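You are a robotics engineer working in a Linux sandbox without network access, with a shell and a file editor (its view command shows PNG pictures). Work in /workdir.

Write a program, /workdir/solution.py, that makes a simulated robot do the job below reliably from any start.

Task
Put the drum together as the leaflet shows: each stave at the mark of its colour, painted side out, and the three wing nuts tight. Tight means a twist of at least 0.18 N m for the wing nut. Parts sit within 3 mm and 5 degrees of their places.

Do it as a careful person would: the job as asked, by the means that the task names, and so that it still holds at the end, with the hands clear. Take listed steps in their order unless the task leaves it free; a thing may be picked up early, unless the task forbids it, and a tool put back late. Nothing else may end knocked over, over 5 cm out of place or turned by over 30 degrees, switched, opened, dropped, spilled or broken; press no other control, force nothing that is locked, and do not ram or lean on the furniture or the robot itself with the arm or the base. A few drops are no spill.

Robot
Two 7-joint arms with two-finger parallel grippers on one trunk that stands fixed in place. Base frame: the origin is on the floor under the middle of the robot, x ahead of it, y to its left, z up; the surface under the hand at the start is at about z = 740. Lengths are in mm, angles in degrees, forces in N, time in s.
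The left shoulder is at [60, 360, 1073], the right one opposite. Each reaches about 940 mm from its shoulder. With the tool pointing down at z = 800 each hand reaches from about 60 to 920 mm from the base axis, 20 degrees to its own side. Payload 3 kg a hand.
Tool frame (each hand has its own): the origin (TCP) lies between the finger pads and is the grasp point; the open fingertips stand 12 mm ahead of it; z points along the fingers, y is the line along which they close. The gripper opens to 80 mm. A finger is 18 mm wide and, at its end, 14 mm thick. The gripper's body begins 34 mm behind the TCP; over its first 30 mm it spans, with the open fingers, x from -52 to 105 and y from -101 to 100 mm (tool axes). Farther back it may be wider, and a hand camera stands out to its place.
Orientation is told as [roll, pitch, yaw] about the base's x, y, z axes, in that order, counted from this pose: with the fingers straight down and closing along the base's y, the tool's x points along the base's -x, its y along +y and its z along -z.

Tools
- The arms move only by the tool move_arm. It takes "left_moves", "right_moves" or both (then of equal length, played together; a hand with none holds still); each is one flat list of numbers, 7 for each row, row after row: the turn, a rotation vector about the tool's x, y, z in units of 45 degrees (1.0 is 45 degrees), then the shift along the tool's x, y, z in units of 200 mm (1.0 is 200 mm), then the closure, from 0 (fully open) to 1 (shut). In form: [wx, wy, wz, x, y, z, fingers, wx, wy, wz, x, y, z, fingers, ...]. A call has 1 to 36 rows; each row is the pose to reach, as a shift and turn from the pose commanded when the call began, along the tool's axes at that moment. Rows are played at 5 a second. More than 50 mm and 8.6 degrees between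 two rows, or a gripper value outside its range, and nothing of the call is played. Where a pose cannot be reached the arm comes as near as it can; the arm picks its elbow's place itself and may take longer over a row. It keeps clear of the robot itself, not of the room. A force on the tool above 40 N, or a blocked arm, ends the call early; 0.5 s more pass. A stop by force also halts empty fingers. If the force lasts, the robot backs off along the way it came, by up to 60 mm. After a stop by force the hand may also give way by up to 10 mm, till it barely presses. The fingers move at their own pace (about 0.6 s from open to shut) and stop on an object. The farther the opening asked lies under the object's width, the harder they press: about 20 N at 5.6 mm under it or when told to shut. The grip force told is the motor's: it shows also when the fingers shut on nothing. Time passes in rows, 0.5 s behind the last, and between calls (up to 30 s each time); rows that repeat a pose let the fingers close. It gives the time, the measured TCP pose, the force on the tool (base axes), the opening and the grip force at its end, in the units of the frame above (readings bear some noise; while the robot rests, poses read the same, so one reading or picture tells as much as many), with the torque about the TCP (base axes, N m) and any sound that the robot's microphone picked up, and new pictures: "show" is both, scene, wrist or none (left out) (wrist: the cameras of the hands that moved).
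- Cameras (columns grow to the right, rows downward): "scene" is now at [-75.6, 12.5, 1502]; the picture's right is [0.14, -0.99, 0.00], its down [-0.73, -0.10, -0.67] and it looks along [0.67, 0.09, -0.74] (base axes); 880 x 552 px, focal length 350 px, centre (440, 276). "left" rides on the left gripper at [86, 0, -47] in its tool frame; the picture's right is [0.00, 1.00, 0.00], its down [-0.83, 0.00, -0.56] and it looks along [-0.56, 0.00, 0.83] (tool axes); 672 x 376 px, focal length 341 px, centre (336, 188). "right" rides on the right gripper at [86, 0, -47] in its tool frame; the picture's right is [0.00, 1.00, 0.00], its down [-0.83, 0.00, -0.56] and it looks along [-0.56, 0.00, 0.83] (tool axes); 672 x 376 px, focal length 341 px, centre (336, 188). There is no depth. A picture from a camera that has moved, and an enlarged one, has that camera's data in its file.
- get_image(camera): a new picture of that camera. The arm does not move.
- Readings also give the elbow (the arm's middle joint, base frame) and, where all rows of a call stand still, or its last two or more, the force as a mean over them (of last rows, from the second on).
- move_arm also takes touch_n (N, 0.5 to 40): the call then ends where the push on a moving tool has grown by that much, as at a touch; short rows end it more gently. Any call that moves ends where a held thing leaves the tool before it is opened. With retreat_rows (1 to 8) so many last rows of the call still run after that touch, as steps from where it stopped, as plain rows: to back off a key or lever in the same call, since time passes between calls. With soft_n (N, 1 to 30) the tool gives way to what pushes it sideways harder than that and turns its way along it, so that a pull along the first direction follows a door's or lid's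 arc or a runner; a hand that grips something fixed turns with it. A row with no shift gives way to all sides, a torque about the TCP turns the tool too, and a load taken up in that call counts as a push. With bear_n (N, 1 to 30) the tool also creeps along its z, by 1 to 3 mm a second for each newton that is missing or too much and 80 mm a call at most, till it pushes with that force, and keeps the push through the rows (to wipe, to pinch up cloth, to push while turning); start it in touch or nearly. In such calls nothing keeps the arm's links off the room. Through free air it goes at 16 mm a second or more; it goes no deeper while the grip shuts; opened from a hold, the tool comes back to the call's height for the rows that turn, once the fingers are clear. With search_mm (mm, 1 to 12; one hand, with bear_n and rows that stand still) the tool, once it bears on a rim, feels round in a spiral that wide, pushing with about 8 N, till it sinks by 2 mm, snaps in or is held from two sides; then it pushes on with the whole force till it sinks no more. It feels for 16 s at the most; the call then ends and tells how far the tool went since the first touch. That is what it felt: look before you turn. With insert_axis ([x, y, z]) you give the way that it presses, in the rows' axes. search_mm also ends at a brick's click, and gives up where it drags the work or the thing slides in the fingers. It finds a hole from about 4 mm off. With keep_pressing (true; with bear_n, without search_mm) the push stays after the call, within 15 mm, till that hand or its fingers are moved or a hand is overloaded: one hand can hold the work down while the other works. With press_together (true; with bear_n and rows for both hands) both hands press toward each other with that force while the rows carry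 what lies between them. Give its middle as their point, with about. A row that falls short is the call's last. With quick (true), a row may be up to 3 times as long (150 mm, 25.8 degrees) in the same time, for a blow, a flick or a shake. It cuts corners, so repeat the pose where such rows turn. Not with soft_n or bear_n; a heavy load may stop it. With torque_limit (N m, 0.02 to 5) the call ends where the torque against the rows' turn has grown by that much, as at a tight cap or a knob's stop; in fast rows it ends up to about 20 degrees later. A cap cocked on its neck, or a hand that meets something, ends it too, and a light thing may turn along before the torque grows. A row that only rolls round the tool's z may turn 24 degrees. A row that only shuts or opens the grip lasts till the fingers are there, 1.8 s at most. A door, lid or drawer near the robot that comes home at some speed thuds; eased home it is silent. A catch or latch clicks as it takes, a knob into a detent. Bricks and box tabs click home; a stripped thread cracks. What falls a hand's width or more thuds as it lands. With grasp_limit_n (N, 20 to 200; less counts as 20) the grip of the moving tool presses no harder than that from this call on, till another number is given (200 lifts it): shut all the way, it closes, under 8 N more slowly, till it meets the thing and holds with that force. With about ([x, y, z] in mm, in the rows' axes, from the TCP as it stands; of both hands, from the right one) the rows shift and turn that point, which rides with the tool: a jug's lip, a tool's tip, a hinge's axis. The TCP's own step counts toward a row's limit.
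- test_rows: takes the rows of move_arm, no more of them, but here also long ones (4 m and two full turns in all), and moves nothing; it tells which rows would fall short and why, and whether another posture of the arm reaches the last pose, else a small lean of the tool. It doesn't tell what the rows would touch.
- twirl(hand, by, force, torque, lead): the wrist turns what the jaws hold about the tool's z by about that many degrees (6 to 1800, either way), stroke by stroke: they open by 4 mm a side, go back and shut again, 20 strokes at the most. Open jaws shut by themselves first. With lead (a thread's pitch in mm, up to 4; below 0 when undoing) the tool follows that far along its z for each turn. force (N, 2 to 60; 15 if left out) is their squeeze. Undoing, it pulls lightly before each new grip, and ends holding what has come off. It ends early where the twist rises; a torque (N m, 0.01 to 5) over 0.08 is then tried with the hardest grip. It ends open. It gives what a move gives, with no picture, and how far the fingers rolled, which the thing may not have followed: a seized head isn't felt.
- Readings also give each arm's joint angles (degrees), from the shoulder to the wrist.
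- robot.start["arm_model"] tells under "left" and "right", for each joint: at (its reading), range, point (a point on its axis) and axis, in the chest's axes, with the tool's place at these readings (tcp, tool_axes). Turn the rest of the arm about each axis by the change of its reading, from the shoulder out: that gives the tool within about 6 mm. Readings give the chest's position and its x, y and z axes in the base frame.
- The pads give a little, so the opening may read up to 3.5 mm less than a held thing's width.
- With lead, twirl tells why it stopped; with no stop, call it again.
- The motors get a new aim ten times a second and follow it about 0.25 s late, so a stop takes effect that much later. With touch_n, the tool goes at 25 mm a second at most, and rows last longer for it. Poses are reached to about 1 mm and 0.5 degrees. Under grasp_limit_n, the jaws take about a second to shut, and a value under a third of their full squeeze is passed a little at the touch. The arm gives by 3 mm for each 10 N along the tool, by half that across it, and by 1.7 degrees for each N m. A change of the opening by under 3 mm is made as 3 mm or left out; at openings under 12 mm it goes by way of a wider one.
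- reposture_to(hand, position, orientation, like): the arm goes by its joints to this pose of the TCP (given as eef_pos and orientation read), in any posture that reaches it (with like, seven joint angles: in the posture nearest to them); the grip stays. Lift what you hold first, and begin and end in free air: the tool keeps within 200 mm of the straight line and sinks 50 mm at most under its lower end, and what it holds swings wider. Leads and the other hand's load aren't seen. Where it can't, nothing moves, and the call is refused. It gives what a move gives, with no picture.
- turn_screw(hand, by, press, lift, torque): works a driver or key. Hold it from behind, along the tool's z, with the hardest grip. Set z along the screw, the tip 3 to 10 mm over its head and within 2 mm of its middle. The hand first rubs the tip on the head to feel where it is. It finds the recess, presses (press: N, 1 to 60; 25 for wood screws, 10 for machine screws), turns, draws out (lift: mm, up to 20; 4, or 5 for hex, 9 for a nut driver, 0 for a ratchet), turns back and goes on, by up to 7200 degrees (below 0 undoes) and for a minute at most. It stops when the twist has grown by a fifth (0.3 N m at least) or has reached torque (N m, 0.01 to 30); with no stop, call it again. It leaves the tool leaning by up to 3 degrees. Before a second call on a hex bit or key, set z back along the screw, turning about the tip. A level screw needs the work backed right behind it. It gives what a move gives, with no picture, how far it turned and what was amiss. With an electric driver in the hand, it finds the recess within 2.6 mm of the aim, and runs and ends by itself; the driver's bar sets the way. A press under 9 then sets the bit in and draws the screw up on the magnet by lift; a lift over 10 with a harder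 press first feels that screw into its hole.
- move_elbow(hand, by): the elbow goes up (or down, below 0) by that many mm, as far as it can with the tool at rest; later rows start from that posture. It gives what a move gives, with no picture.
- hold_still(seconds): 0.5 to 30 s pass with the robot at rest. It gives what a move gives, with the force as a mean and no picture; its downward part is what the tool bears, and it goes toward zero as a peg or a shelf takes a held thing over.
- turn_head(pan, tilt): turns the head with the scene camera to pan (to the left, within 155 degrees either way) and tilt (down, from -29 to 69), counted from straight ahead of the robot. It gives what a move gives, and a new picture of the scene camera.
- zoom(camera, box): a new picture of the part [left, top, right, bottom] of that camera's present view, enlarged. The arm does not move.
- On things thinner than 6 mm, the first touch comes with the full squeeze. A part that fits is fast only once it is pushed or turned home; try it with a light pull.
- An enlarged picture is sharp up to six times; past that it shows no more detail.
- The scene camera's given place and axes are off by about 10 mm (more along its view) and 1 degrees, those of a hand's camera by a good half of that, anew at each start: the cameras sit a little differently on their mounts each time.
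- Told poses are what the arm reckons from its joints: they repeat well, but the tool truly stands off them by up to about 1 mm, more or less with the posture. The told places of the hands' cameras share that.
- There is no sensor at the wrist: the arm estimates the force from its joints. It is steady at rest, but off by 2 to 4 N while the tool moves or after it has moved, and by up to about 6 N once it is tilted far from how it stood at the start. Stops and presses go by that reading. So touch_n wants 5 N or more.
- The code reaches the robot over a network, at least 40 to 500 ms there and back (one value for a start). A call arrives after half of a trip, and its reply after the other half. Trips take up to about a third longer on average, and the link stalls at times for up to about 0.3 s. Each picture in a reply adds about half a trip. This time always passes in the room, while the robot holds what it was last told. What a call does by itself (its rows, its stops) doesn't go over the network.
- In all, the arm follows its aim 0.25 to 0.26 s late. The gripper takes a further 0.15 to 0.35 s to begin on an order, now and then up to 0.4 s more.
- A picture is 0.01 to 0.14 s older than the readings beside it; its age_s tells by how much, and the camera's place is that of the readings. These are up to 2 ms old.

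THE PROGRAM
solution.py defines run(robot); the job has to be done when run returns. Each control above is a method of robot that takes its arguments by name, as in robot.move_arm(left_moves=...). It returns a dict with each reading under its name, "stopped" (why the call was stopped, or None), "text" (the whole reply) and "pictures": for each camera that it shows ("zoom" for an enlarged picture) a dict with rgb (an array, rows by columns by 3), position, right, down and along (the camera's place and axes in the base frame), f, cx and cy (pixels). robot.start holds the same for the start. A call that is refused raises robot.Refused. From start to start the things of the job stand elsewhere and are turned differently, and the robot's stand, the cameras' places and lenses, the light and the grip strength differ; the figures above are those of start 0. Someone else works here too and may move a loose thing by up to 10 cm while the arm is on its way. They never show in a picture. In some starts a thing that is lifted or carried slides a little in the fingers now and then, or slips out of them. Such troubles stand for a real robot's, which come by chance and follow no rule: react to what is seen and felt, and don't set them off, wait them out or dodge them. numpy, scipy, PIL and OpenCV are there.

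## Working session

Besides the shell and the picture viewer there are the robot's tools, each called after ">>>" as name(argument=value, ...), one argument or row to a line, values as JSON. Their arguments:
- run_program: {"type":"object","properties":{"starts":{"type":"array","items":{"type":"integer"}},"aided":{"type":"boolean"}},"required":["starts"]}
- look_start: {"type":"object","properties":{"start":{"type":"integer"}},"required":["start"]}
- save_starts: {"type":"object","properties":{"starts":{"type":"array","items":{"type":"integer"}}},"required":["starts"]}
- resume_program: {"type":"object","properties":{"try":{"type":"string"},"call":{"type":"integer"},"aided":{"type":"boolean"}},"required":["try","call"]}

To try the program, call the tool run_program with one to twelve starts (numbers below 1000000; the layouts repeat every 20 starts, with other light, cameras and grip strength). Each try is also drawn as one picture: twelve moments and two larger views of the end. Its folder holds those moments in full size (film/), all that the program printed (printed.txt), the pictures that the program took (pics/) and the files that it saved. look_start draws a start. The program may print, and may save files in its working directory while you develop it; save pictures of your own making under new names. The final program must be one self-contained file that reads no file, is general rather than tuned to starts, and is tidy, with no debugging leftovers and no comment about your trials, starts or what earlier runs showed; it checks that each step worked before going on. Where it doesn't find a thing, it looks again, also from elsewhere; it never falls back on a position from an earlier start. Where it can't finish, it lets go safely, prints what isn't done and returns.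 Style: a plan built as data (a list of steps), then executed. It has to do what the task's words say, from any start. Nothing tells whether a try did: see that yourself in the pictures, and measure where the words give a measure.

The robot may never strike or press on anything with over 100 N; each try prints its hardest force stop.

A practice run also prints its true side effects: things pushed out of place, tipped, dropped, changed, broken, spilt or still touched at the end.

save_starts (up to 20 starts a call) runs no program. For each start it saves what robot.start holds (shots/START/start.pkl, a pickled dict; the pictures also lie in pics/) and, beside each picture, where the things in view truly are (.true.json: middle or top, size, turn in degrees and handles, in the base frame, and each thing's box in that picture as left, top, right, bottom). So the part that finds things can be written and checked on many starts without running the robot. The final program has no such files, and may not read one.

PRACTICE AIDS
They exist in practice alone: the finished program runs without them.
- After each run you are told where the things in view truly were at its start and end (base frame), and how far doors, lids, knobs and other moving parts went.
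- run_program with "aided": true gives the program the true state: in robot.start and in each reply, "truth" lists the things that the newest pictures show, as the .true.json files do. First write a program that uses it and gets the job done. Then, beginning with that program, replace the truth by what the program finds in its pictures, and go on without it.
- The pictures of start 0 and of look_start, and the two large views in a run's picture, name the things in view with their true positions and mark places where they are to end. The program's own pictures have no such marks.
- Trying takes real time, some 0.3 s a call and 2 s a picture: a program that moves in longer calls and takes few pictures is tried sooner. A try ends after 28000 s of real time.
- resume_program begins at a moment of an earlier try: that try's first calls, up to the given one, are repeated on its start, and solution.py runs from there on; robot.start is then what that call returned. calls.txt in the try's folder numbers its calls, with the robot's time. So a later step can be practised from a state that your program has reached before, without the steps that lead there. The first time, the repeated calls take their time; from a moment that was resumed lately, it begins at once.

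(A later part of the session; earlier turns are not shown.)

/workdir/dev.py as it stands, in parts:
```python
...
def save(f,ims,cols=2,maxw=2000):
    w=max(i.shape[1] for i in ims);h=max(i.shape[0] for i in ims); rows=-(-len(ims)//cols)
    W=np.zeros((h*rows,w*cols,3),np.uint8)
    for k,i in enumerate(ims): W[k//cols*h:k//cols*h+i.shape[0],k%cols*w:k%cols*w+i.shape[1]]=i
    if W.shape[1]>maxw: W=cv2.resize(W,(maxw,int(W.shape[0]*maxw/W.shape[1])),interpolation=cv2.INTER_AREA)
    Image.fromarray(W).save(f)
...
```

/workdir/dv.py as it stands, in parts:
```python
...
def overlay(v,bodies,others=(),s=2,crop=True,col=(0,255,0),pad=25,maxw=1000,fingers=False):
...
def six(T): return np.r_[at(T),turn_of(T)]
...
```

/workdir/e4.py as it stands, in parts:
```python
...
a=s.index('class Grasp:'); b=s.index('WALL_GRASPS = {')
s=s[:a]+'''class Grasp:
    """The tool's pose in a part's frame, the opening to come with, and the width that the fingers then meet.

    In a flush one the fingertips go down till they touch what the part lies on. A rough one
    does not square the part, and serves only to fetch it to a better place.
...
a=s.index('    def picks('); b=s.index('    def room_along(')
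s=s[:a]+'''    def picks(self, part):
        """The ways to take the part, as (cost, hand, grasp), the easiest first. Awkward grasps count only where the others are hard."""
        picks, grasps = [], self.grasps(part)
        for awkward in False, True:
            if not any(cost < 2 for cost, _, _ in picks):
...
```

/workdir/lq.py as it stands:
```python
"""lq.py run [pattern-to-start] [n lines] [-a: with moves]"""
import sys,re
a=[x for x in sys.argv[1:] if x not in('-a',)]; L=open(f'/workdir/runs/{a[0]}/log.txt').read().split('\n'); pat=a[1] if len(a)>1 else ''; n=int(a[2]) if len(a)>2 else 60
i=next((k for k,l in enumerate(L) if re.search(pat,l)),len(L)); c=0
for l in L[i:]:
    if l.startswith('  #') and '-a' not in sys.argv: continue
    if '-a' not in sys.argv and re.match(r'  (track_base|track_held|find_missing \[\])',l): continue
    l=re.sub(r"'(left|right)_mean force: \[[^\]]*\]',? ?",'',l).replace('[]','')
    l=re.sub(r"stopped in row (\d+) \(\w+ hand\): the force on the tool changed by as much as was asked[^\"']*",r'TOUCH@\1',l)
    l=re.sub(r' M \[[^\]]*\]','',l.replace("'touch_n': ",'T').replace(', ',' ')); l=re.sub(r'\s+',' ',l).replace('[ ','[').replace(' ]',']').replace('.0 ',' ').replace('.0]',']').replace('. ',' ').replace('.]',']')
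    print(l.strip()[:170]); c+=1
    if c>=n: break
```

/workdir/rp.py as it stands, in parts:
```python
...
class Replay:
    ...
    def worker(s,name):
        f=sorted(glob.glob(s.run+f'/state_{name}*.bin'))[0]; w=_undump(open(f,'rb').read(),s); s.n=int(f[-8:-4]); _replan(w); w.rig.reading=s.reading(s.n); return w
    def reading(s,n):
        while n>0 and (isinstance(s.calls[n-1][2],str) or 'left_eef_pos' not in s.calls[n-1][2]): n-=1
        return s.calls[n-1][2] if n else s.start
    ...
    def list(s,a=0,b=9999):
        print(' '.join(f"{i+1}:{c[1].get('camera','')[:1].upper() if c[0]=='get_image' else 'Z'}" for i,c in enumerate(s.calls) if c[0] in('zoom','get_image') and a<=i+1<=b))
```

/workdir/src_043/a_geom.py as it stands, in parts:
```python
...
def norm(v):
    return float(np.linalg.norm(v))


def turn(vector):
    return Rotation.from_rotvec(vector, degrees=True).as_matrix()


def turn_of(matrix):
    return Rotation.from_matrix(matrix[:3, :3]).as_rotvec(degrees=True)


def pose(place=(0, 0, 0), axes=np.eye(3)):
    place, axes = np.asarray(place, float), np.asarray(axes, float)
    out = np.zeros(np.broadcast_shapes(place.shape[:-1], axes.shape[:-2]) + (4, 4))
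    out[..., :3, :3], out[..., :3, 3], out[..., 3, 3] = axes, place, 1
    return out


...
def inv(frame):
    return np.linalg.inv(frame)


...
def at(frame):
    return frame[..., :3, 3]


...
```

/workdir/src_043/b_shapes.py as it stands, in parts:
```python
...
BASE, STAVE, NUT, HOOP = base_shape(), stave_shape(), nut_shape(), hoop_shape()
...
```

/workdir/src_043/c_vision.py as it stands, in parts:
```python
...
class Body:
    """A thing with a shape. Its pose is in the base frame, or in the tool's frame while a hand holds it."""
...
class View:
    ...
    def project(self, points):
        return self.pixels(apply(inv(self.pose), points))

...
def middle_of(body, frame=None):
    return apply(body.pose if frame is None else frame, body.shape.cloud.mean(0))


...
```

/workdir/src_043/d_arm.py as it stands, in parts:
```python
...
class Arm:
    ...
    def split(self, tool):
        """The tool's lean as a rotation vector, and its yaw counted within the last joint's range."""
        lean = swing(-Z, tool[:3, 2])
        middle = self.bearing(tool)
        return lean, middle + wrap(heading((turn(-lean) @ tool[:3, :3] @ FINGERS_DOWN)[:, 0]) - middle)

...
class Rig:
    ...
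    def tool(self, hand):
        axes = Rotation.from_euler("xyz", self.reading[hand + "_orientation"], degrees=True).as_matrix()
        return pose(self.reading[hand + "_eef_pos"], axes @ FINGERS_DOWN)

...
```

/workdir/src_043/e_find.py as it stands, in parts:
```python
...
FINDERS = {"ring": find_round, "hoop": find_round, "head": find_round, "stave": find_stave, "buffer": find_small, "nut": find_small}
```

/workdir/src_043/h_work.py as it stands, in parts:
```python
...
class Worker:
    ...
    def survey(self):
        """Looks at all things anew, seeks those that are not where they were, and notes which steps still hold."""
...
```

```bash
cd /workdir && grep -nE "TROUBLE|== step|first_move|  survey|stopped in row.*40 N" runs/043_start121/log.txt | sed -E 's/ +/ /g' | cut -c1-175 | sed -n '/step 12/,$p' | head -60; grep -n -B14 "TROUBLE" runs/043_start136/log.txt | sed -E "s/ +/ /g; s/'(left|right)_mean force[^]]*\]'//g" | cut -c1-170
```

```text
356:== step 12 buffer call 331 t 548.2
357: first_move buffer [ 401. -306. 740. 0. -0. -140.] 0.81 right grasp [ 0. 0. 14. 0. 0. 170.] seat (15.9s)
363: # 337 r 5 {'touch_n': 5} t 578.2 [401.2, -304.9, 752.2] [0.1, 0.0, 29.9] F [0.0, -0.9, -0.4] M [-0.05, 0.02, -0.11] w 34.4 0.0 ['stops so far: 1, the hardest at 40 N', 's
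379:== step 13 buffer call 352 t 600.4
380: first_move buffer [ 523. -334. 740. -0. 0. 37.] 0.67 right grasp [-0. 0. 14. -0. -0. 53.] seat (10.9s)
403:== step 14 buffer call 374 t 645.3
404: first_move buffer [ 482. -291. 740. -0. 0. 24.] 0.63 right grasp [-0. -0. 14. 0. -0. 6.] seat (5.5s)
426:== step 15 nut call 395 t 682.4
427: first_move nut [ 672. -302. 740. 1. -0. 32.] 0.67 right grasp [ 0. 0. 19. -1. 1. 0.] seat (0.4s)
450:== step 16 nut call 417 t 718.6
451: first_move nut [ 600. -273. 748. -125. 3. 127.] 2.18 right grasp [ -7. 0. 17. -96. 0. 152.] ('stage', [412.0, -77.0, 744.0, 11.0, 24.0, -47.0]) (7.7s)
466: first_move nut [415. -80. 740. -0. -0. -47.] 0.75 left grasp [ 0. 0. 19. 0. -0. 0.] seat (0.9s)
489:== step 17 nut call 453 t 797.7
490: first_move nut [ 720. -286. 748. -18. 88. 18.] 4.16 right grasp [ -5. 0. 18. -0. -90. -0.] ('stage', [412.0, -83.0, 749.0, -48.0, 72.0, 55.0]) (7.0s)
507: first_move nut [412. -83. 749. -52. 78. 52.] 3.07 left grasp [ -6. 0. 15. -117. 0. 137.] ('stage', [413.0, -79.0, 744.0, -15.0, 23.0, 66.0]) (1.5s)
511: first_move nut [414. -79. 753. -68. 102. 41.] 4.63 left grasp [ -7. -0. 14. 154. 0. -93.] ('stage', [412.0, -83.0, 749.0, -48.0, 72.0, 55.0]) (6.6s)
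526: first_move nut [411. -83. 749. -52. 78. 52.] 3.07 left grasp [ -6. -0. 15. 117. 0. -137.] ('stage', [413.0, -79.0, 744.0, -15.0, 23.0, 66.0]) (1.4s)
529: first_move nut [415. -78. 753. -68. 102. 41.] 4.65 left grasp [ -7. 0. 14. -154. 0. 93.] ('stage', [412.0, -83.0, 749.0, -48.0, 72.0, 55.0]) (6.0s)
544: first_move nut [411. -83. 749. -52. 79. 52.] 3.07 left grasp [ -6. 0. 15. -117. 0. 137.] ('stage', [413.0, -79.0, 744.0, -15.0, 23.0, 66.0]) (1.5s)
547: first_move nut [414. -77. 753. -67. 102. 41.] 4.64 left grasp [ -7. -0. 14. 154. 0. -93.] ('stage', [411.0, -83.0, 749.0, -47.0, 72.0, 54.0]) (7.0s)
562: first_move nut [411. -83. 749. -52. 79. 52.] 3.06 left grasp [ -6. -0. 15. 117. 0. -137.] ('stage', [413.0, -79.0, 744.0, -15.0, 23.0, 65.0]) (1.5s)
565:!! TROUBLE the nut does not get to its place
578: survey +++++++++++++++++--- [] (1.5s)
579:== step 17 nut call 530 t 975.3
580: first_move nut [414. -78. 753. -67. 102. 41.] 4.63 left grasp [ -8. -0. 14. 154. 0. -93.] ('stage', [411.0, -83.0, 749.0, -48.0, 72.0, 54.0]) (7.2s)
595: first_move nut [411. -83. 749. -52. 79. 52.] 3.06 left grasp [ -6. -0. 15. 117. 0. -137.] ('stage', [413.0, -79.0, 744.0, -15.0, 23.0, 65.0]) (1.5s)
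598: first_move nut [414. -77. 753. -68. 102. 41.] 4.64 left grasp [ -7. 0. 14. -154. 0. 93.] ('stage', [412.0, -83.0, 749.0, -48.0, 72.0, 55.0]) (7.4s)
613: first_move nut [412. -83. 749. -52. 78. 53.] 3.07 left grasp [ -6. 0. 15. -117. 0. 137.] ('stage', [413.0, -79.0, 744.0, -15.0, 23.0, 66.0]) (1.6s)
616: first_move nut [414. -77. 753. -69. 101. 41.] 4.64 left grasp [ -7. -0. 14. 154. 0. -93.] ('stage', [412.0, -83.0, 749.0, -48.0, 71.0, 55.0]) (7.2s)
631: first_move nut [412. -83. 749. -53. 78. 53.] 3.08 left grasp [ -6. -0. 15. 117. 0. -137.] ('stage', [414.0, -79.0, 744.0, -15.0, 23.0, 67.0]) (1.6s)
634: first_move nut [414. -78. 753. -69. 101. 41.] 4.63 left grasp [ -7. -0. 14. 154. 0. -93.] ('stage', [412.0, -83.0, 749.0, -49.0, 71.0, 56.0]) (7.3s)
649: first_move nut [412. -83. 749. -53. 78. 53.] 3.08 left grasp [ -6. -0. 15. 117. 0. -137.] ('stage', [414.0, -79.0, 744.0, -16.0, 23.0, 67.0]) (1.6s)
652:!! TROUBLE the nut does not get to its place
665: survey +++++++++++++++++--- [] (1.5s)
666:== step 17 nut call 603 t 1136.8
667: first_move nut [414. -78. 753. -68. 101. 41.] 4.63 left grasp [ -7. -0. 14. 154. 0. -93.] ('stage', [412.0, -83.0, 749.0, -48.0, 72.0, 55.0]) (6.9s)
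682: first_move nut [412. -83. 749. -53. 78. 52.] 3.07 left grasp [ -6. -0. 15. 117. 0. -137.] ('stage', [413.0, -79.0, 744.0, -15.0, 23.0, 66.0]) (1.6s)
685: first_move nut [409. -81. 749. -64. 67. 38.] 3.12 left grasp [ -6. -2. 15. 107. 18. -125.] ('stage', [414.0, -79.0, 744.0, -18.0, 19.0, 48.0]) (1.5s)
700: first_move nut [415. -75. 740. -0. 0. 49.] 0.48 right grasp [ 0. -0. 19. 0. -0. 0.] seat (0.7s)
726:== step 18 running down of the nuts call 659 t 1249.0
867:== step 19 tightening of the nuts call 799 t 1510.5
650- # 615 r 9 t 1043.1 [531.6, 139.5, 947.1] [0.1, -0.1, 122.6] F [0.8, -0.1, 0.4] M [0.06, 0.28, 0.06] w 54.2 0.0 
651- # 616 r 2 t 1044.1 [532.1, 140.2, 948.3] [0.1, -0.2, 120.9] F [1.2, 0.7, 2.0] M [0.01, 0.36, 0.03] w 54.2 0.0 
652- # 617 r 2 t 1045.5 [532.1, 140.5, 948.6] [0.1, -0.2, 120.9] F [2.1, 1.7, 1.5] M [0.05, 0.37, 0.03] w 15.2 27.0 [, ]
653- # 618 r 9 {'torque_limit': 0.55} t 1048.0 [531.0, 145.6, 952.1] [0.5, 0.2, -58.9] F [0.2, 11.0, 7.1] M [-0.09, 0.07, -0.01] w 15.2 27.6 
654- # 619 r 2 t 1050.3 [529.9, 146.6, 951.2] [0.4, 0.1, -59.0] F [0.2, 0.3, 0.6] M [0.02, 0.18, 0.01] w 54.2 0.0 [, ]
655- # 620 r 9 t 1052.7 [532.7, 140.6, 947.6] [0.0, 0.2, 122.8] F [0.3, -0.1, 0.5] M [-0.04, 0.17, -0.02] w 54.2 0.0 
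656- # 621 r 2 t 1053.7 [531.4, 140.4, 947.5] [-0.1, -0.1, 121.1] F [0.2, 0.6, 1.6] M [-0.1, 0.07, -0.04] w 54.2 0.0 
657- # 622 r 2 t 1055.3 [531.2, 141.2, 947.7] [-0.2, -0.2, 121.1] F [2.1, 4.1, 0.6] M [-0.18, 0.12, -0.03] w 15.2 27.4 [, ]
658- # 623 r 9 {'torque_limit': 0.55} t 1057.7 [530.9, 145.6, 954.7] [0.6, 0.8, -58.7] F [-1.6, 9.5, 10.5] M [0.24, 0.27, 0.12] w 15.2 26.7 
659- # 624 r 2 t 1060.0 [530.2, 146.6, 953.5] [0.6, 0.6, -58.8] F [0.8, 0.7, 1.0] M [0.17, 0.31, 0.11] w 54.1 0.0 [, ]
660- # 625 r 9 t 1062.3 [531.4, 140.6, 947.6] [0.2, -0.1, 122.4] F [-0.9, 0.3, 1.4] M [0.05, -0.01, 0.04] w 54.1 0.2 
661- # 626 r 2 t 1063.4 [531.9, 140.0, 946.8] [-0.3, 0.1, 121.6] F [0.3, -0.1, 2.5] M [0.06, 0.28, 0.03] w 54.1 0.0 
662- # 627 r 2 t 1065.4 [534.5, 137.4, 947.1] [-0.4, 0.2, 121.4] F [3.8, -4.1, 2.3] M [-0.12, 0.25, 0.03] w 11.4 26.8 [, ]
663- # 628 r 2 t 1067.5 [534.8, 137.7, 947.0] [-0.2, 0.3, 121.2] F [0.2, 1.0, 2.1] M [-0.12, 0.3, 0.05] w 53.8 0.1 [, ]
664:!! TROUBLE the fingers missed a nut's barrel
```

```bash
cd /workdir && cat > t46.py <<'E'
from rp import *
R=Replay('043_start136')
for n in (617,618,623): print(n,R.calls[n-1][2]['right_joint angles'],R.calls[n-1][2]['right_elbow'],[l for l in R.calls[n-1][2]['text'].split('\n') if 'row' in l or 'allow' in l])
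print(R.start['arm_model']['right']['range'])
for run in sorted(glob.glob('runs/043_*')):
    R=Replay(run[5:]); out=[]
    for n,(nm,k,r) in enumerate(R.calls):
        if 'torque_limit' in k:
            h='left' if 'left_moves' in k else 'right'; p=R.reading(n)
            d=norm(np.array(r[h+'_eef_pos'])-p[h+'_eef_pos'])
            if d>2.2: out.append((n+1,h[0],round(d,1),np.round(r[h+'_joint angles']).astype(int).tolist(),r[h+'_gripper_width']))
    print(run,len(out),out[:5])
E
python t46.py; python lq.py 043_start136 "step 18" 40 -a | cut -c1-130
```

```text
617 [40.7, 31.6, 7.1, 92.3, -4.2, 56.4, -71.8] [232.2, -198.9, 1299.0] ["right joints allow a turn about the tool's z of: [220.0, -160.0]"]
618 [66.6, 33.6, -23.8, 91.6, 15.5, 57.5, 96.9] [185.1, -154.9, 1293.9] ["right joints allow a turn about the tool's z of: [40.0, -340.0]"]
623 [66.1, 33.2, -23.4, 91.8, 15.7, 57.3, 96.6] [186.0, -157.1, 1296.2] ["right joints allow a turn about the tool's z of: [40.0, -340.0]"]
[[-164.0, 164.0], [-99.0, 99.0], [-164.0, 164.0], [6.0, 174.0], [-164.0, 164.0], [-33.0, 179.0], [-209.0, 119.0]]
runs/043_start121 7 [(674, 'r', 2.2, [58, 15, -24, 120, 8, 47, 100], 15.2), (684, 'r', 2.4, [57, 15, -23, 120, 7, 47, 100], 15.2), (704, 'r', 2.8, [45, 14, -10, 120, 3, 46, 21], 15.2), (782, 'r', 2.5, [52, 46, -26, 72, 21, 66, 96], 15.2), (787, 'r', 2.5, [52, 46, -27, 72, 21, 66, 96], 15.2)]
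runs/043_start125 0 []
runs/043_start126 9 [(675, 'r', 2.3, [42, 23, 0, 106, 0, 51, 106], 15.4), (716, 'r', 2.4, [55, 48, -4, 64, 4, 68, 104], 15.4), (721, 'r', 3.1, [54, 49, -4, 63, 4, 68, 104], 15.4), (726, 'r', 3.5, [54, 49, -4, 63, 4, 68, 104], 15.4), (731, 'r', 6.7, [54, 49, -4, 62, 4, 68, 103], 15.4)]
runs/043_start131 0 []
runs/043_start135 0 []
runs/043_start136 5 [(581, 'r', 2.5, [57, 14, -23, 121, 8, 46, 100], 15.2), (608, 'r', 3.3, [67, 33, -24, 92, 15, 57, 97], 15.2), (613, 'r', 4.0, [66, 34, -24, 92, 16, 58, 97], 15.2), (618, 'r', 6.3, [67, 34, -24, 92, 16, 58, 97], 15.2), (623, 'r', 8.3, [66, 33, -23, 92, 16, 57, 97], 15.2)]
== step 18 running down of the nuts call 545 t 902.5
# 546 r 20 t 907.8 [381.3 -600.1 1098.4] [0.1 -0.3 0] F [0.9 0.7 1.2] w 54.2 0
# 548 r 21 t 918.4 [532.2 -31.5 991.3] [-0.1 0.1 124.2] F [0.5 0.8 1.3] w 54.2 0.2
track_base [579.68 55.92 738.87 -0.01 0.03 0.13] sup [0.72 0.69] scene off [-1.74 0.93 -0.49 0.05 -0.01 0.03] (0.2s)
spot nut 0.75 at [529.95 -29.64 934.82] moved [-0.54 0.24 0.6] [-0.38 -0.05 0.44] (0.1s)
# 551 r 2 t 920.1 [531 -30.3 978.2] [-0.1 0.2 124.1] F [0.3 0.8 0.6] w 54.2 0.1
# 552 r 8 {T7.0} t 922.3 [529.7 -29.6 949] [-0.1 0.2 124.6] F [0 0.2 3.1] w 54.2 0.1
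# 553 r 4 t 923.8 [530.1 -29.2 949.2] [-0.1 0 -166.7] F [0.5 0.6 0.7] w 54.2 0
# 554 r 2 t 924.8 [530.5 -30.6 949.6] [-0.1 0 -167.7] F [0.2 -0.2 0.8] w 54.2 0
# 555 r 2 t 926.4 [530.6 -30.6 949.6] [-0.1 0 -167.7] F [0.3 -0.5 0.8] w 15.2 27
# 556 r 14 {'torque_limit': 0.55} t 931 [530.3 -30.5 949.2] [-0.1 -0.1 -70.3] F [0.9 0.6 0.3] w 15.2 26.8
# 557 r 2 t 932.4 [530.3 -30.5 949.2] [-0.1 -0.1 -70.3] F [0.6 0.8 0.3] w 54.2 0
# 558 r 9 t 934.8 [530.2 -30.1 949.3] [0 0.2 110.4] F [0.9 0.6 1] w 54.2 0.1
# 559 r 2 t 935.8 [530.2 -30.1 949.3] [0 -0.2 109.6] F [0.6 -0.2 0.8] w 54.2 0
# 560 r 2 t 937.4 [530.1 -30.1 949.2] [0 -0.2 109.6] F [0.1 -0.4 0.8] w 15.2 27.2
# 561 r 9 {'torque_limit': 0.55} t 940.2 [530.4 -31 948.7] [-0.1 0 -70.5] F [0.8 -2.5 1.6] w 15.2 27.1
# 562 r 2 t 941.6 [530.3 -30 948.7] [-0.1 -0.1 -70.5] F [1.2 0.2 1.4] w 54.2 0.1
# 563 r 9 t 944.1 [530.9 -30.3 948.4] [0.1 -0.1 110.1] F [-0.1 1.6 0.9] w 54.2 0.2
# 564 r 2 t 945.1 [530.9 -30.2 948.1] [0.1 -0.1 109.9] F [-0.2 1.5 1.2] w 54.2 0.1
# 565 r 2 t 946.7 [530.4 -30.4 948.1] [0.1 -0.1 109.8] F [-2.2 0.6 1.7] w 15.2 26.3
# 566 r 9 {'torque_limit': 0.55} t 949.2 [530.8 -31.1 947.9] [0 0 -70.4] F [0.6 -2.6 2.3] w 15.2 26.7
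# 567 r 2 t 950.6 [530.5 -30 947.9] [0 0 -70] F [0.7 0.3 2.9] w 54.2 0.1
# 568 r 9 t 953.1 [530.3 -30.2 948.3] [0 -0.1 109.9] F [1 0 1.1] w 54.2 0.1
# 569 r 2 t 954.1 [530.2 -30 948.3] [0 -0.1 109.7] F [0.1 -0.1 1.1] w 54.2 0.1
# 570 r 2 t 955.7 [530.3 -30.1 947.4] [0.1 -0.1 109.7] F [-1.9 -1 0.7] w 15.2 27
# 571 r 9 {'torque_limit': 0.55} t 958.9 [530.8 -30.9 947] [-0.1 -0.2 -70.4] F [-0.6 -5.3 2.7] w 15.2 27.3
# 572 r 2 t 961.2 [530.5 -31.3 946.6] [-0.1 -0.2 -70.7] F [-0.3 0.2 0.4] w 54.2 0.1
# 573 r 9 t 963.5 [530.7 -29.3 947.2] [-0.1 0.1 110.3] F [0.9 -0.5 1.9] w 54.2 0.1
# 574 r 2 t 964.6 [530.7 -29.7 947.4] [0.4 0 109.4] F [0.6 0.2 1.2] w 54.2 0
# 575 r 2 t 966.2 [530.3 -30.1 947.2] [0.4 0 109.4] F [-1.5 -1.6 1.1] w 15.2 27.4
# 576 r 9 {'torque_limit': 0.55} t 968.6 [530.2 -31.5 946.6] [-0.1 0.1 -70.5] F [-1.5 -3.3 2.6] w 15.2 26.7
# 577 r 2 t 970.2 [529.8 -30.2 946.7] [-0.1 0.1 -70.2] F [-0.1 -0.6 3.4] w 54.2 0
# 578 r 9 t 972.6 [530.2 -30.2 947.2] [0.2 0.1 110] F [1.3 -0.1 1.8] w 54.2 0
# 579 r 2 t 973.6 [530.5 -30.1 947.5] [0.2 0.1 109.5] F [1.3 -0.6 1.2] w 54.2 0.1
# 580 r 2 t 975.2 [529.7 -29.8 947.4] [0.2 -0.2 109.6] F [-2.2 -2.1 1.2] w 15.2 27
# 581 r 9 {'torque_limit': 0.55} t 977.6 [530.6 -32 946.8] [0.1 0.1 -70.6] F [-3 -3.7 3.8] w 15.2 26.9
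# 582 r 2 t 980 [530.5 -32.1 946.7] [0 0.1 -71] F [0.1 0.3 1.3] w 54.2 0
# 583 r 9 t 982.4 [530.4 -29.6 946.2] [0.1 -0.1 110.3] F [1.9 0 1.3] w 54.2 0
# 584 r 2 t 983.7 [530.7 -29.7 946.3] [-0.2 -0.1 109] F [0.3 -0.2 1.1] w 54.2 0
# 585 r 2 t 985.5 [529.8 -30.1 946.1] [-0.1 -0.1 109.1] F [-2 -1.4 1.5] w 15.2 26.7
```

```bash
cd /workdir && cat > t46.py <<'E'
from rp import *
R=Replay('043_start136'); w=R.worker('18'); c=None
for n in range(586,632):
    nm,k,r=R.calls[n-1]
    if nm!='move_arm' or 'right_moves' not in k: print(n,nm); continue
    if c is None: w.rig.reading=R.reading(n-1); c=w.rig.tool('right')
    row=np.array(k['right_moves'][-7:]); c=c@pose(row[3:6]*200,turn(row[:3]*45)); w.rig.reading=r; m=w.rig.tool('right')
    print(n,len(k['right_moves'])//7,'cmd',at(c).round(1),'m-c',(at(m)-at(c)).round(1),turn_of(m@inv(c)).round(1),'F',r['right_contact_force'],r['right_gripper_width'],np.round(r['right_joint angles']).astype(int),(r['stopped'] or '')[:30])
    if r['stopped']: c=m
E
python t46.py
```

```text
586 9 cmd [529.8 -30.1 945.6] m-c [ 0.8 -1.5  0.4] [-0.2  0.  -0.4] F [-0.6, -2.4, 2.8] 15.2 [ 57  14 -23 121   8  46 100] 
587 2 cmd [529.8 -30.1 945.6] m-c [ 0.6 -1.9  0.1] [-0.2  0.  -0.7] F [0.3, 1.2, 2.2] 54.2 [ 57  14 -23 121   8  46 101] 
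588 9 cmd [529.8 -30.1 945.6] m-c [ 1.5 -0.3  0.7] [0.2 0.1 0.6] F [1.4, 0.3, 0.6] 54.2 [ 37  13  -2 121   1  46 -77] 
589 2 cmd [529.  -29.6 945.3] m-c [1.1 0.2 0.7] [0.1 0.  0.3] F [0.8, -0.4, 0.5] 54.2 [ 37  13  -2 121   0  46 -75] 
590 2 cmd [529.  -29.6 945.3] m-c [0.8 0.1 0.7] [0.1 0.  0.3] F [-0.5, -1.0, 0.5] 15.2 [ 37  13  -2 121   0  46 -75] 
591 5 cmd [529.  -29.6 945.1] m-c [ 2.1 -0.7  0.8] [ 0.1  0.  -0.3] F [4.2, -1.4, 2.0] 15.2 [ 44  14  -9 121   3  46   6] 
592 2 cmd [529.  -29.6 945.1] m-c [ 0.9 -0.   0.8] [0.1 0.  0.1] F [1.2, 0.7, 1.3] 54.2 [ 44  14  -9 121   3  46   6] 
593 11 cmd [529.6 -29.8 986.9] m-c [ 0.8 -0.   0.5] [-0.2 -0.1  0.2] F [1.1, 0.8, 0.8] 54.2 [ 49  10 -14 119   3  51  74] 
594 21 cmd [529.9 119.2 991.6] m-c [0.7 0.2 0.4] [0.1 0.1 0.1] F [-0.1, 0.6, 1.2] 54.2 [ 42  26   4  95  -2  60 -69] 
595 5 cmd [530.  141.6 991.7] m-c [ 0.8 -0.5  0.2] [-0.1  0.1 -0.1] F [0.4, -0.7, 0.9] 54.2 [ 40  29   8  90  -4  62 -90] 
596 get_image
597 zoom
598 2 cmd [531.  140.7 977.6] m-c [ 0.8 -0.2  0.3] [ 0.  -0.2  0.1] F [-0.2, 0.1, 1.2] 54.2 [ 40  30   8  91  -5  59 -90] 
599 8 cmd [531.  140.3 949.5] m-c [1.1 0.7 0.6] [ 0.1 -0.   0.3] F [0.4, 0.5, 1.5] 54.2 [ 40  32   9  92  -5  57 -90] 
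600 4 cmd [531.  140.3 949.5] m-c [0.6 0.8 0.9] [-0.1 -0.4  0.6] F [-0.4, -0.6, 1.2] 54.2 [  31   33   19   92  -12   57 -154] 
601 2 cmd [531.2 139.4 948.8] m-c [0.9 0.4 0.4] [0.1 0.  0. ] F [0.4, 0.7, 1.7] 54.2 [  31   33   19   92  -11   57 -153] 
602 2 cmd [531.2 139.4 948.8] m-c [-0.   1.7  0.5] [0.2 0.1 0. ] F [-1.5, 3.6, 1.6] 15.2 [  31   33   19   92  -11   57 -153] 
603 14 cmd [531.2 139.4 948.1] m-c [0.1 2.1 2.3] [ 0.3 -0.2  0.1] F [-0.2, 4.0, 0.3] 15.2 [ 67  34 -24  92  16  58  96] 
604 2 cmd [531.2 139.4 948.1] m-c [-0.4  2.7  1.9] [ 0.1 -0.3  0.1] F [0.7, 0.2, 1.0] 54.2 [ 67  34 -24  92  16  58  97] 
605 9 cmd [531.2 139.4 948.1] m-c [1.4 0.5 0. ] [-0.1  0.   0.4] F [-1.2, 0.1, 1.2] 54.2 [ 41  32   7  92  -4  57 -73] 
606 2 cmd [530.5 139.7 949. ] m-c [1.2 0.  1. ] [ 0.   0.  -0.1] F [0.7, -0.3, 2.5] 54.2 [ 41  31   6  93  -4  56 -72] 
607 2 cmd [530.5 139.7 949. ] m-c [1.3 0.5 1. ] [ 0.   0.  -0.1] F [1.6, 1.8, 2.8] 15.2 [ 41  31   7  93  -4  56 -72] 
608 10 cmd [530.5 139.7 948.5] m-c [0.4 3.3 2.9] [ 0.3 -0.3 -0. ] F [-1.3, 5.8, 3.3] 15.2 [ 67  33 -24  92  15  57  97] 
609 2 cmd [530.5 139.7 948.5] m-c [0.2 4.3 1.9] [ 0.1 -0.4 -0. ] F [0.8, -0.4, 1.3] 54.2 [ 67  34 -24  92  15  57  97] 
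610 9 cmd [530.5 139.7 948.5] m-c [0.8 0.4 1.2] [-0.1 -0.3  0.7] F [0.7, 0.8, 0.9] 54.2 [ 41  31   7  93  -5  56 -73] 
611 2 cmd [531.  139.8 947.3] m-c [1.2 0.5 0.7] [-0.  -0.1 -0. ] F [-0.4, -0.5, 1.1] 54.2 [ 41  32   7  92  -4  56 -72] 
612 2 cmd [531.  139.8 947.3] m-c [1.3 0.7 0.8] [-0.  -0.1 -0. ] F [-0.1, 0.6, 1.3] 15.2 [ 41  32   7  92  -4  56 -72] 
613 10 cmd [531.  139.8 946.8] m-c [0.7 3.8 3.8] [ 0.3 -0.1 -0.3] F [-0.2, 7.4, 3.6] 15.2 [ 66  34 -24  92  16  58  97] 
614 2 cmd [531.  139.8 946.8] m-c [0.4 4.1 3.5] [ 0.2 -0.2 -0.5] F [0.7, 1.4, 1.5] 54.2 [ 67  34 -24  92  16  58  97] 
615 9 cmd [531.  139.8 946.8] m-c [ 0.6 -0.3  0.3] [-0.  -0.1  0.5] F [0.8, -0.1, 0.4] 54.2 [ 40  32   7  93  -4  56 -73] 
616 2 cmd [531.3 140.4 947.8] m-c [ 0.8 -0.2  0.5] [0.1 0.1 0. ] F [1.2, 0.7, 2.0] 54.2 [ 41  32   7  92  -4  56 -72] 
617 2 cmd [531.3 140.4 947.8] m-c [0.8 0.1 0.8] [0.1 0.1 0. ] F [2.1, 1.7, 1.5] 15.2 [ 41  32   7  92  -4  56 -72] 
618 9 cmd [531.3 140.4 947.3] m-c [-0.3  5.2  4.8] [ 0.4 -0.4 -0.1] F [0.2, 11.0, 7.1] 15.2 [ 67  34 -24  92  16  58  97] 
619 2 cmd [531.3 140.4 947.3] m-c [-1.4  6.2  3.9] [ 0.3 -0.4 -0.2] F [0.2, 0.3, 0.6] 54.2 [ 67  34 -24  92  15  58  97] 
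620 9 cmd [531.3 140.4 947.3] m-c [1.4 0.2 0.3] [-0.2 -0.2  0.5] F [0.3, -0.1, 0.5] 54.2 [ 41  32   7  92  -5  56 -73] 
621 2 cmd [530.4 140.  947.2] m-c [1.  0.4 0.3] [-0.1 -0.3  0. ] F [0.2, 0.6, 1.6] 54.2 [ 41  31   7  93  -4  56 -72] 
622 2 cmd [530.4 140.  947.2] m-c [0.8 1.2 0.5] [ 0.1 -0.3  0. ] F [2.1, 4.1, 0.6] 15.2 [ 41  32   7  93  -4  56 -72] 
623 9 cmd [530.4 140.  946.7] m-c [0.5 5.6 8. ] [ 0.8 -0.3  0.2] F [-1.6, 9.5, 10.5] 15.2 [ 66  33 -23  92  16  57  97] 
624 2 cmd [530.4 140.  946.7] m-c [-0.2  6.6  6.8] [ 0.6 -0.4  0.1] F [0.8, 0.7, 1.0] 54.1 [ 66  33 -23  92  15  57  97] 
625 9 cmd [530.4 140.  946.7] m-c [1.  0.6 0.9] [-0.2 -0.   0.3] F [-0.9, 0.3, 1.4] 54.1 [ 40  32   8  92  -5  56 -73] 
626 2 cmd [530.9 139.6 946.1] m-c [1.  0.4 0.7] [-0.1 -0.3  0.1] F [0.3, -0.1, 2.5] 54.1 [ 41  31   7  93  -5  56 -72] 
627 2 cmd [530.9 139.6 946.1] m-c [ 3.6 -2.2  1. ] [-0.2 -0.5 -0.1] F [3.8, -4.1, 2.3] 11.4 [ 40  31   7  93  -5  56 -72] 
628 2 cmd [530.9 139.6 946.1] m-c [ 3.9 -1.9  0.9] [-0.4 -0.3 -0.3] F [0.2, 1.0, 2.1] 53.8 [ 40  32   7  92  -5  56 -72] 
629 25 cmd [ 380.3 -599.8 1095.3] m-c [0.4 0.4 0.2] [ 0.  -0.1  0. ] F [-0.9, 0.5, 0.9] 53.8 [ -8 -30 -25 142 -13  67 -26] 
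630 zoom
631 zoom
```

```bash
cd /workdir && cat > t47.py <<'E'
from rp import *
import rp
R=Replay('043_start131'); w=R.worker('99_0367'); b=w.bench; R.list(367,386)
rec=[]
fs=FINDERS['stave']
def spy(views,st,floor,others,area):
    r=fs(views,st,floor,others,area); print(len(views),np.round(area).tolist(),[(round(q,2),middle_of(st,f).round().tolist()) for q,f in r[:5]]); rec.append(views); return r
FINDERS['stave']=spy
rp._LOG=open('/dev/null','w')
w.survey()
st=[p for p in b.parts if p.kind=='stave' and abs(p.pose[1,3]+101)<5][0]
ims=[]
true=Body('stave',STAVE,np.eye(4))
for v in rec[0][:3]:
    px=v.project(np.array([[846,293,745.]]))[0]; print(px,v.size)
    lo=np.clip(px.astype(int)-[170,120],0,v.size-[340,240]); ims.append(v.rgb[lo[1]:lo[1]+240,lo[0]:lo[0]+340])
ims2=[cv2.resize(overlay(v,[st],b.bodies,maxw=340),(340,240)) for v in rec[-1][:3]]
Image.fromarray(np.vstack([np.hstack(ims),np.hstack(ims2)])).save('v/a.png')
print([(x.kind,six(x.pose).round()) for x in b.furniture])
E
python t47.py
```

```text
369:Z 370:Z 371:Z 372:Z 373:Z 374:Z 375:Z 376:Z 377:Z 379:L 381:L 383:L 385:L
3 [[526.0, 57.0], [986.0, 517.0]] [(0.25, [926.0, 447.0, 748.0]), (0.24, [918.0, 188.0, 860.0]), (0.24, [913.0, 188.0, 852.0]), (0.23, [927.0, 450.0, 744.0]), (0.23, [902.0, 122.0, 773.0])]
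3 [[451.0, -175.0], [911.0, 285.0]] [(0.37, [855.0, -138.0, 794.0]), (0.34, [863.0, -153.0, 786.0]), (0.34, [723.0, -124.0, 894.0]), (0.34, [730.0, -123.0, 889.0]), (0.34, [847.0, -61.0, 802.0])]
[1039.32  527.23] [2640 1656]
[418.95 189.4 ] [672 376]
[266.78 212.53] [672 376]
[('rack', array([748., 309., 740.,   0.,   0.,  84.])), ('leaflet', array([943., 579., 740.,   0.,   0.,   2.])), ('leaflet', array([922.,  -5., 739.,   0.,   0.,  -3.]))]
```

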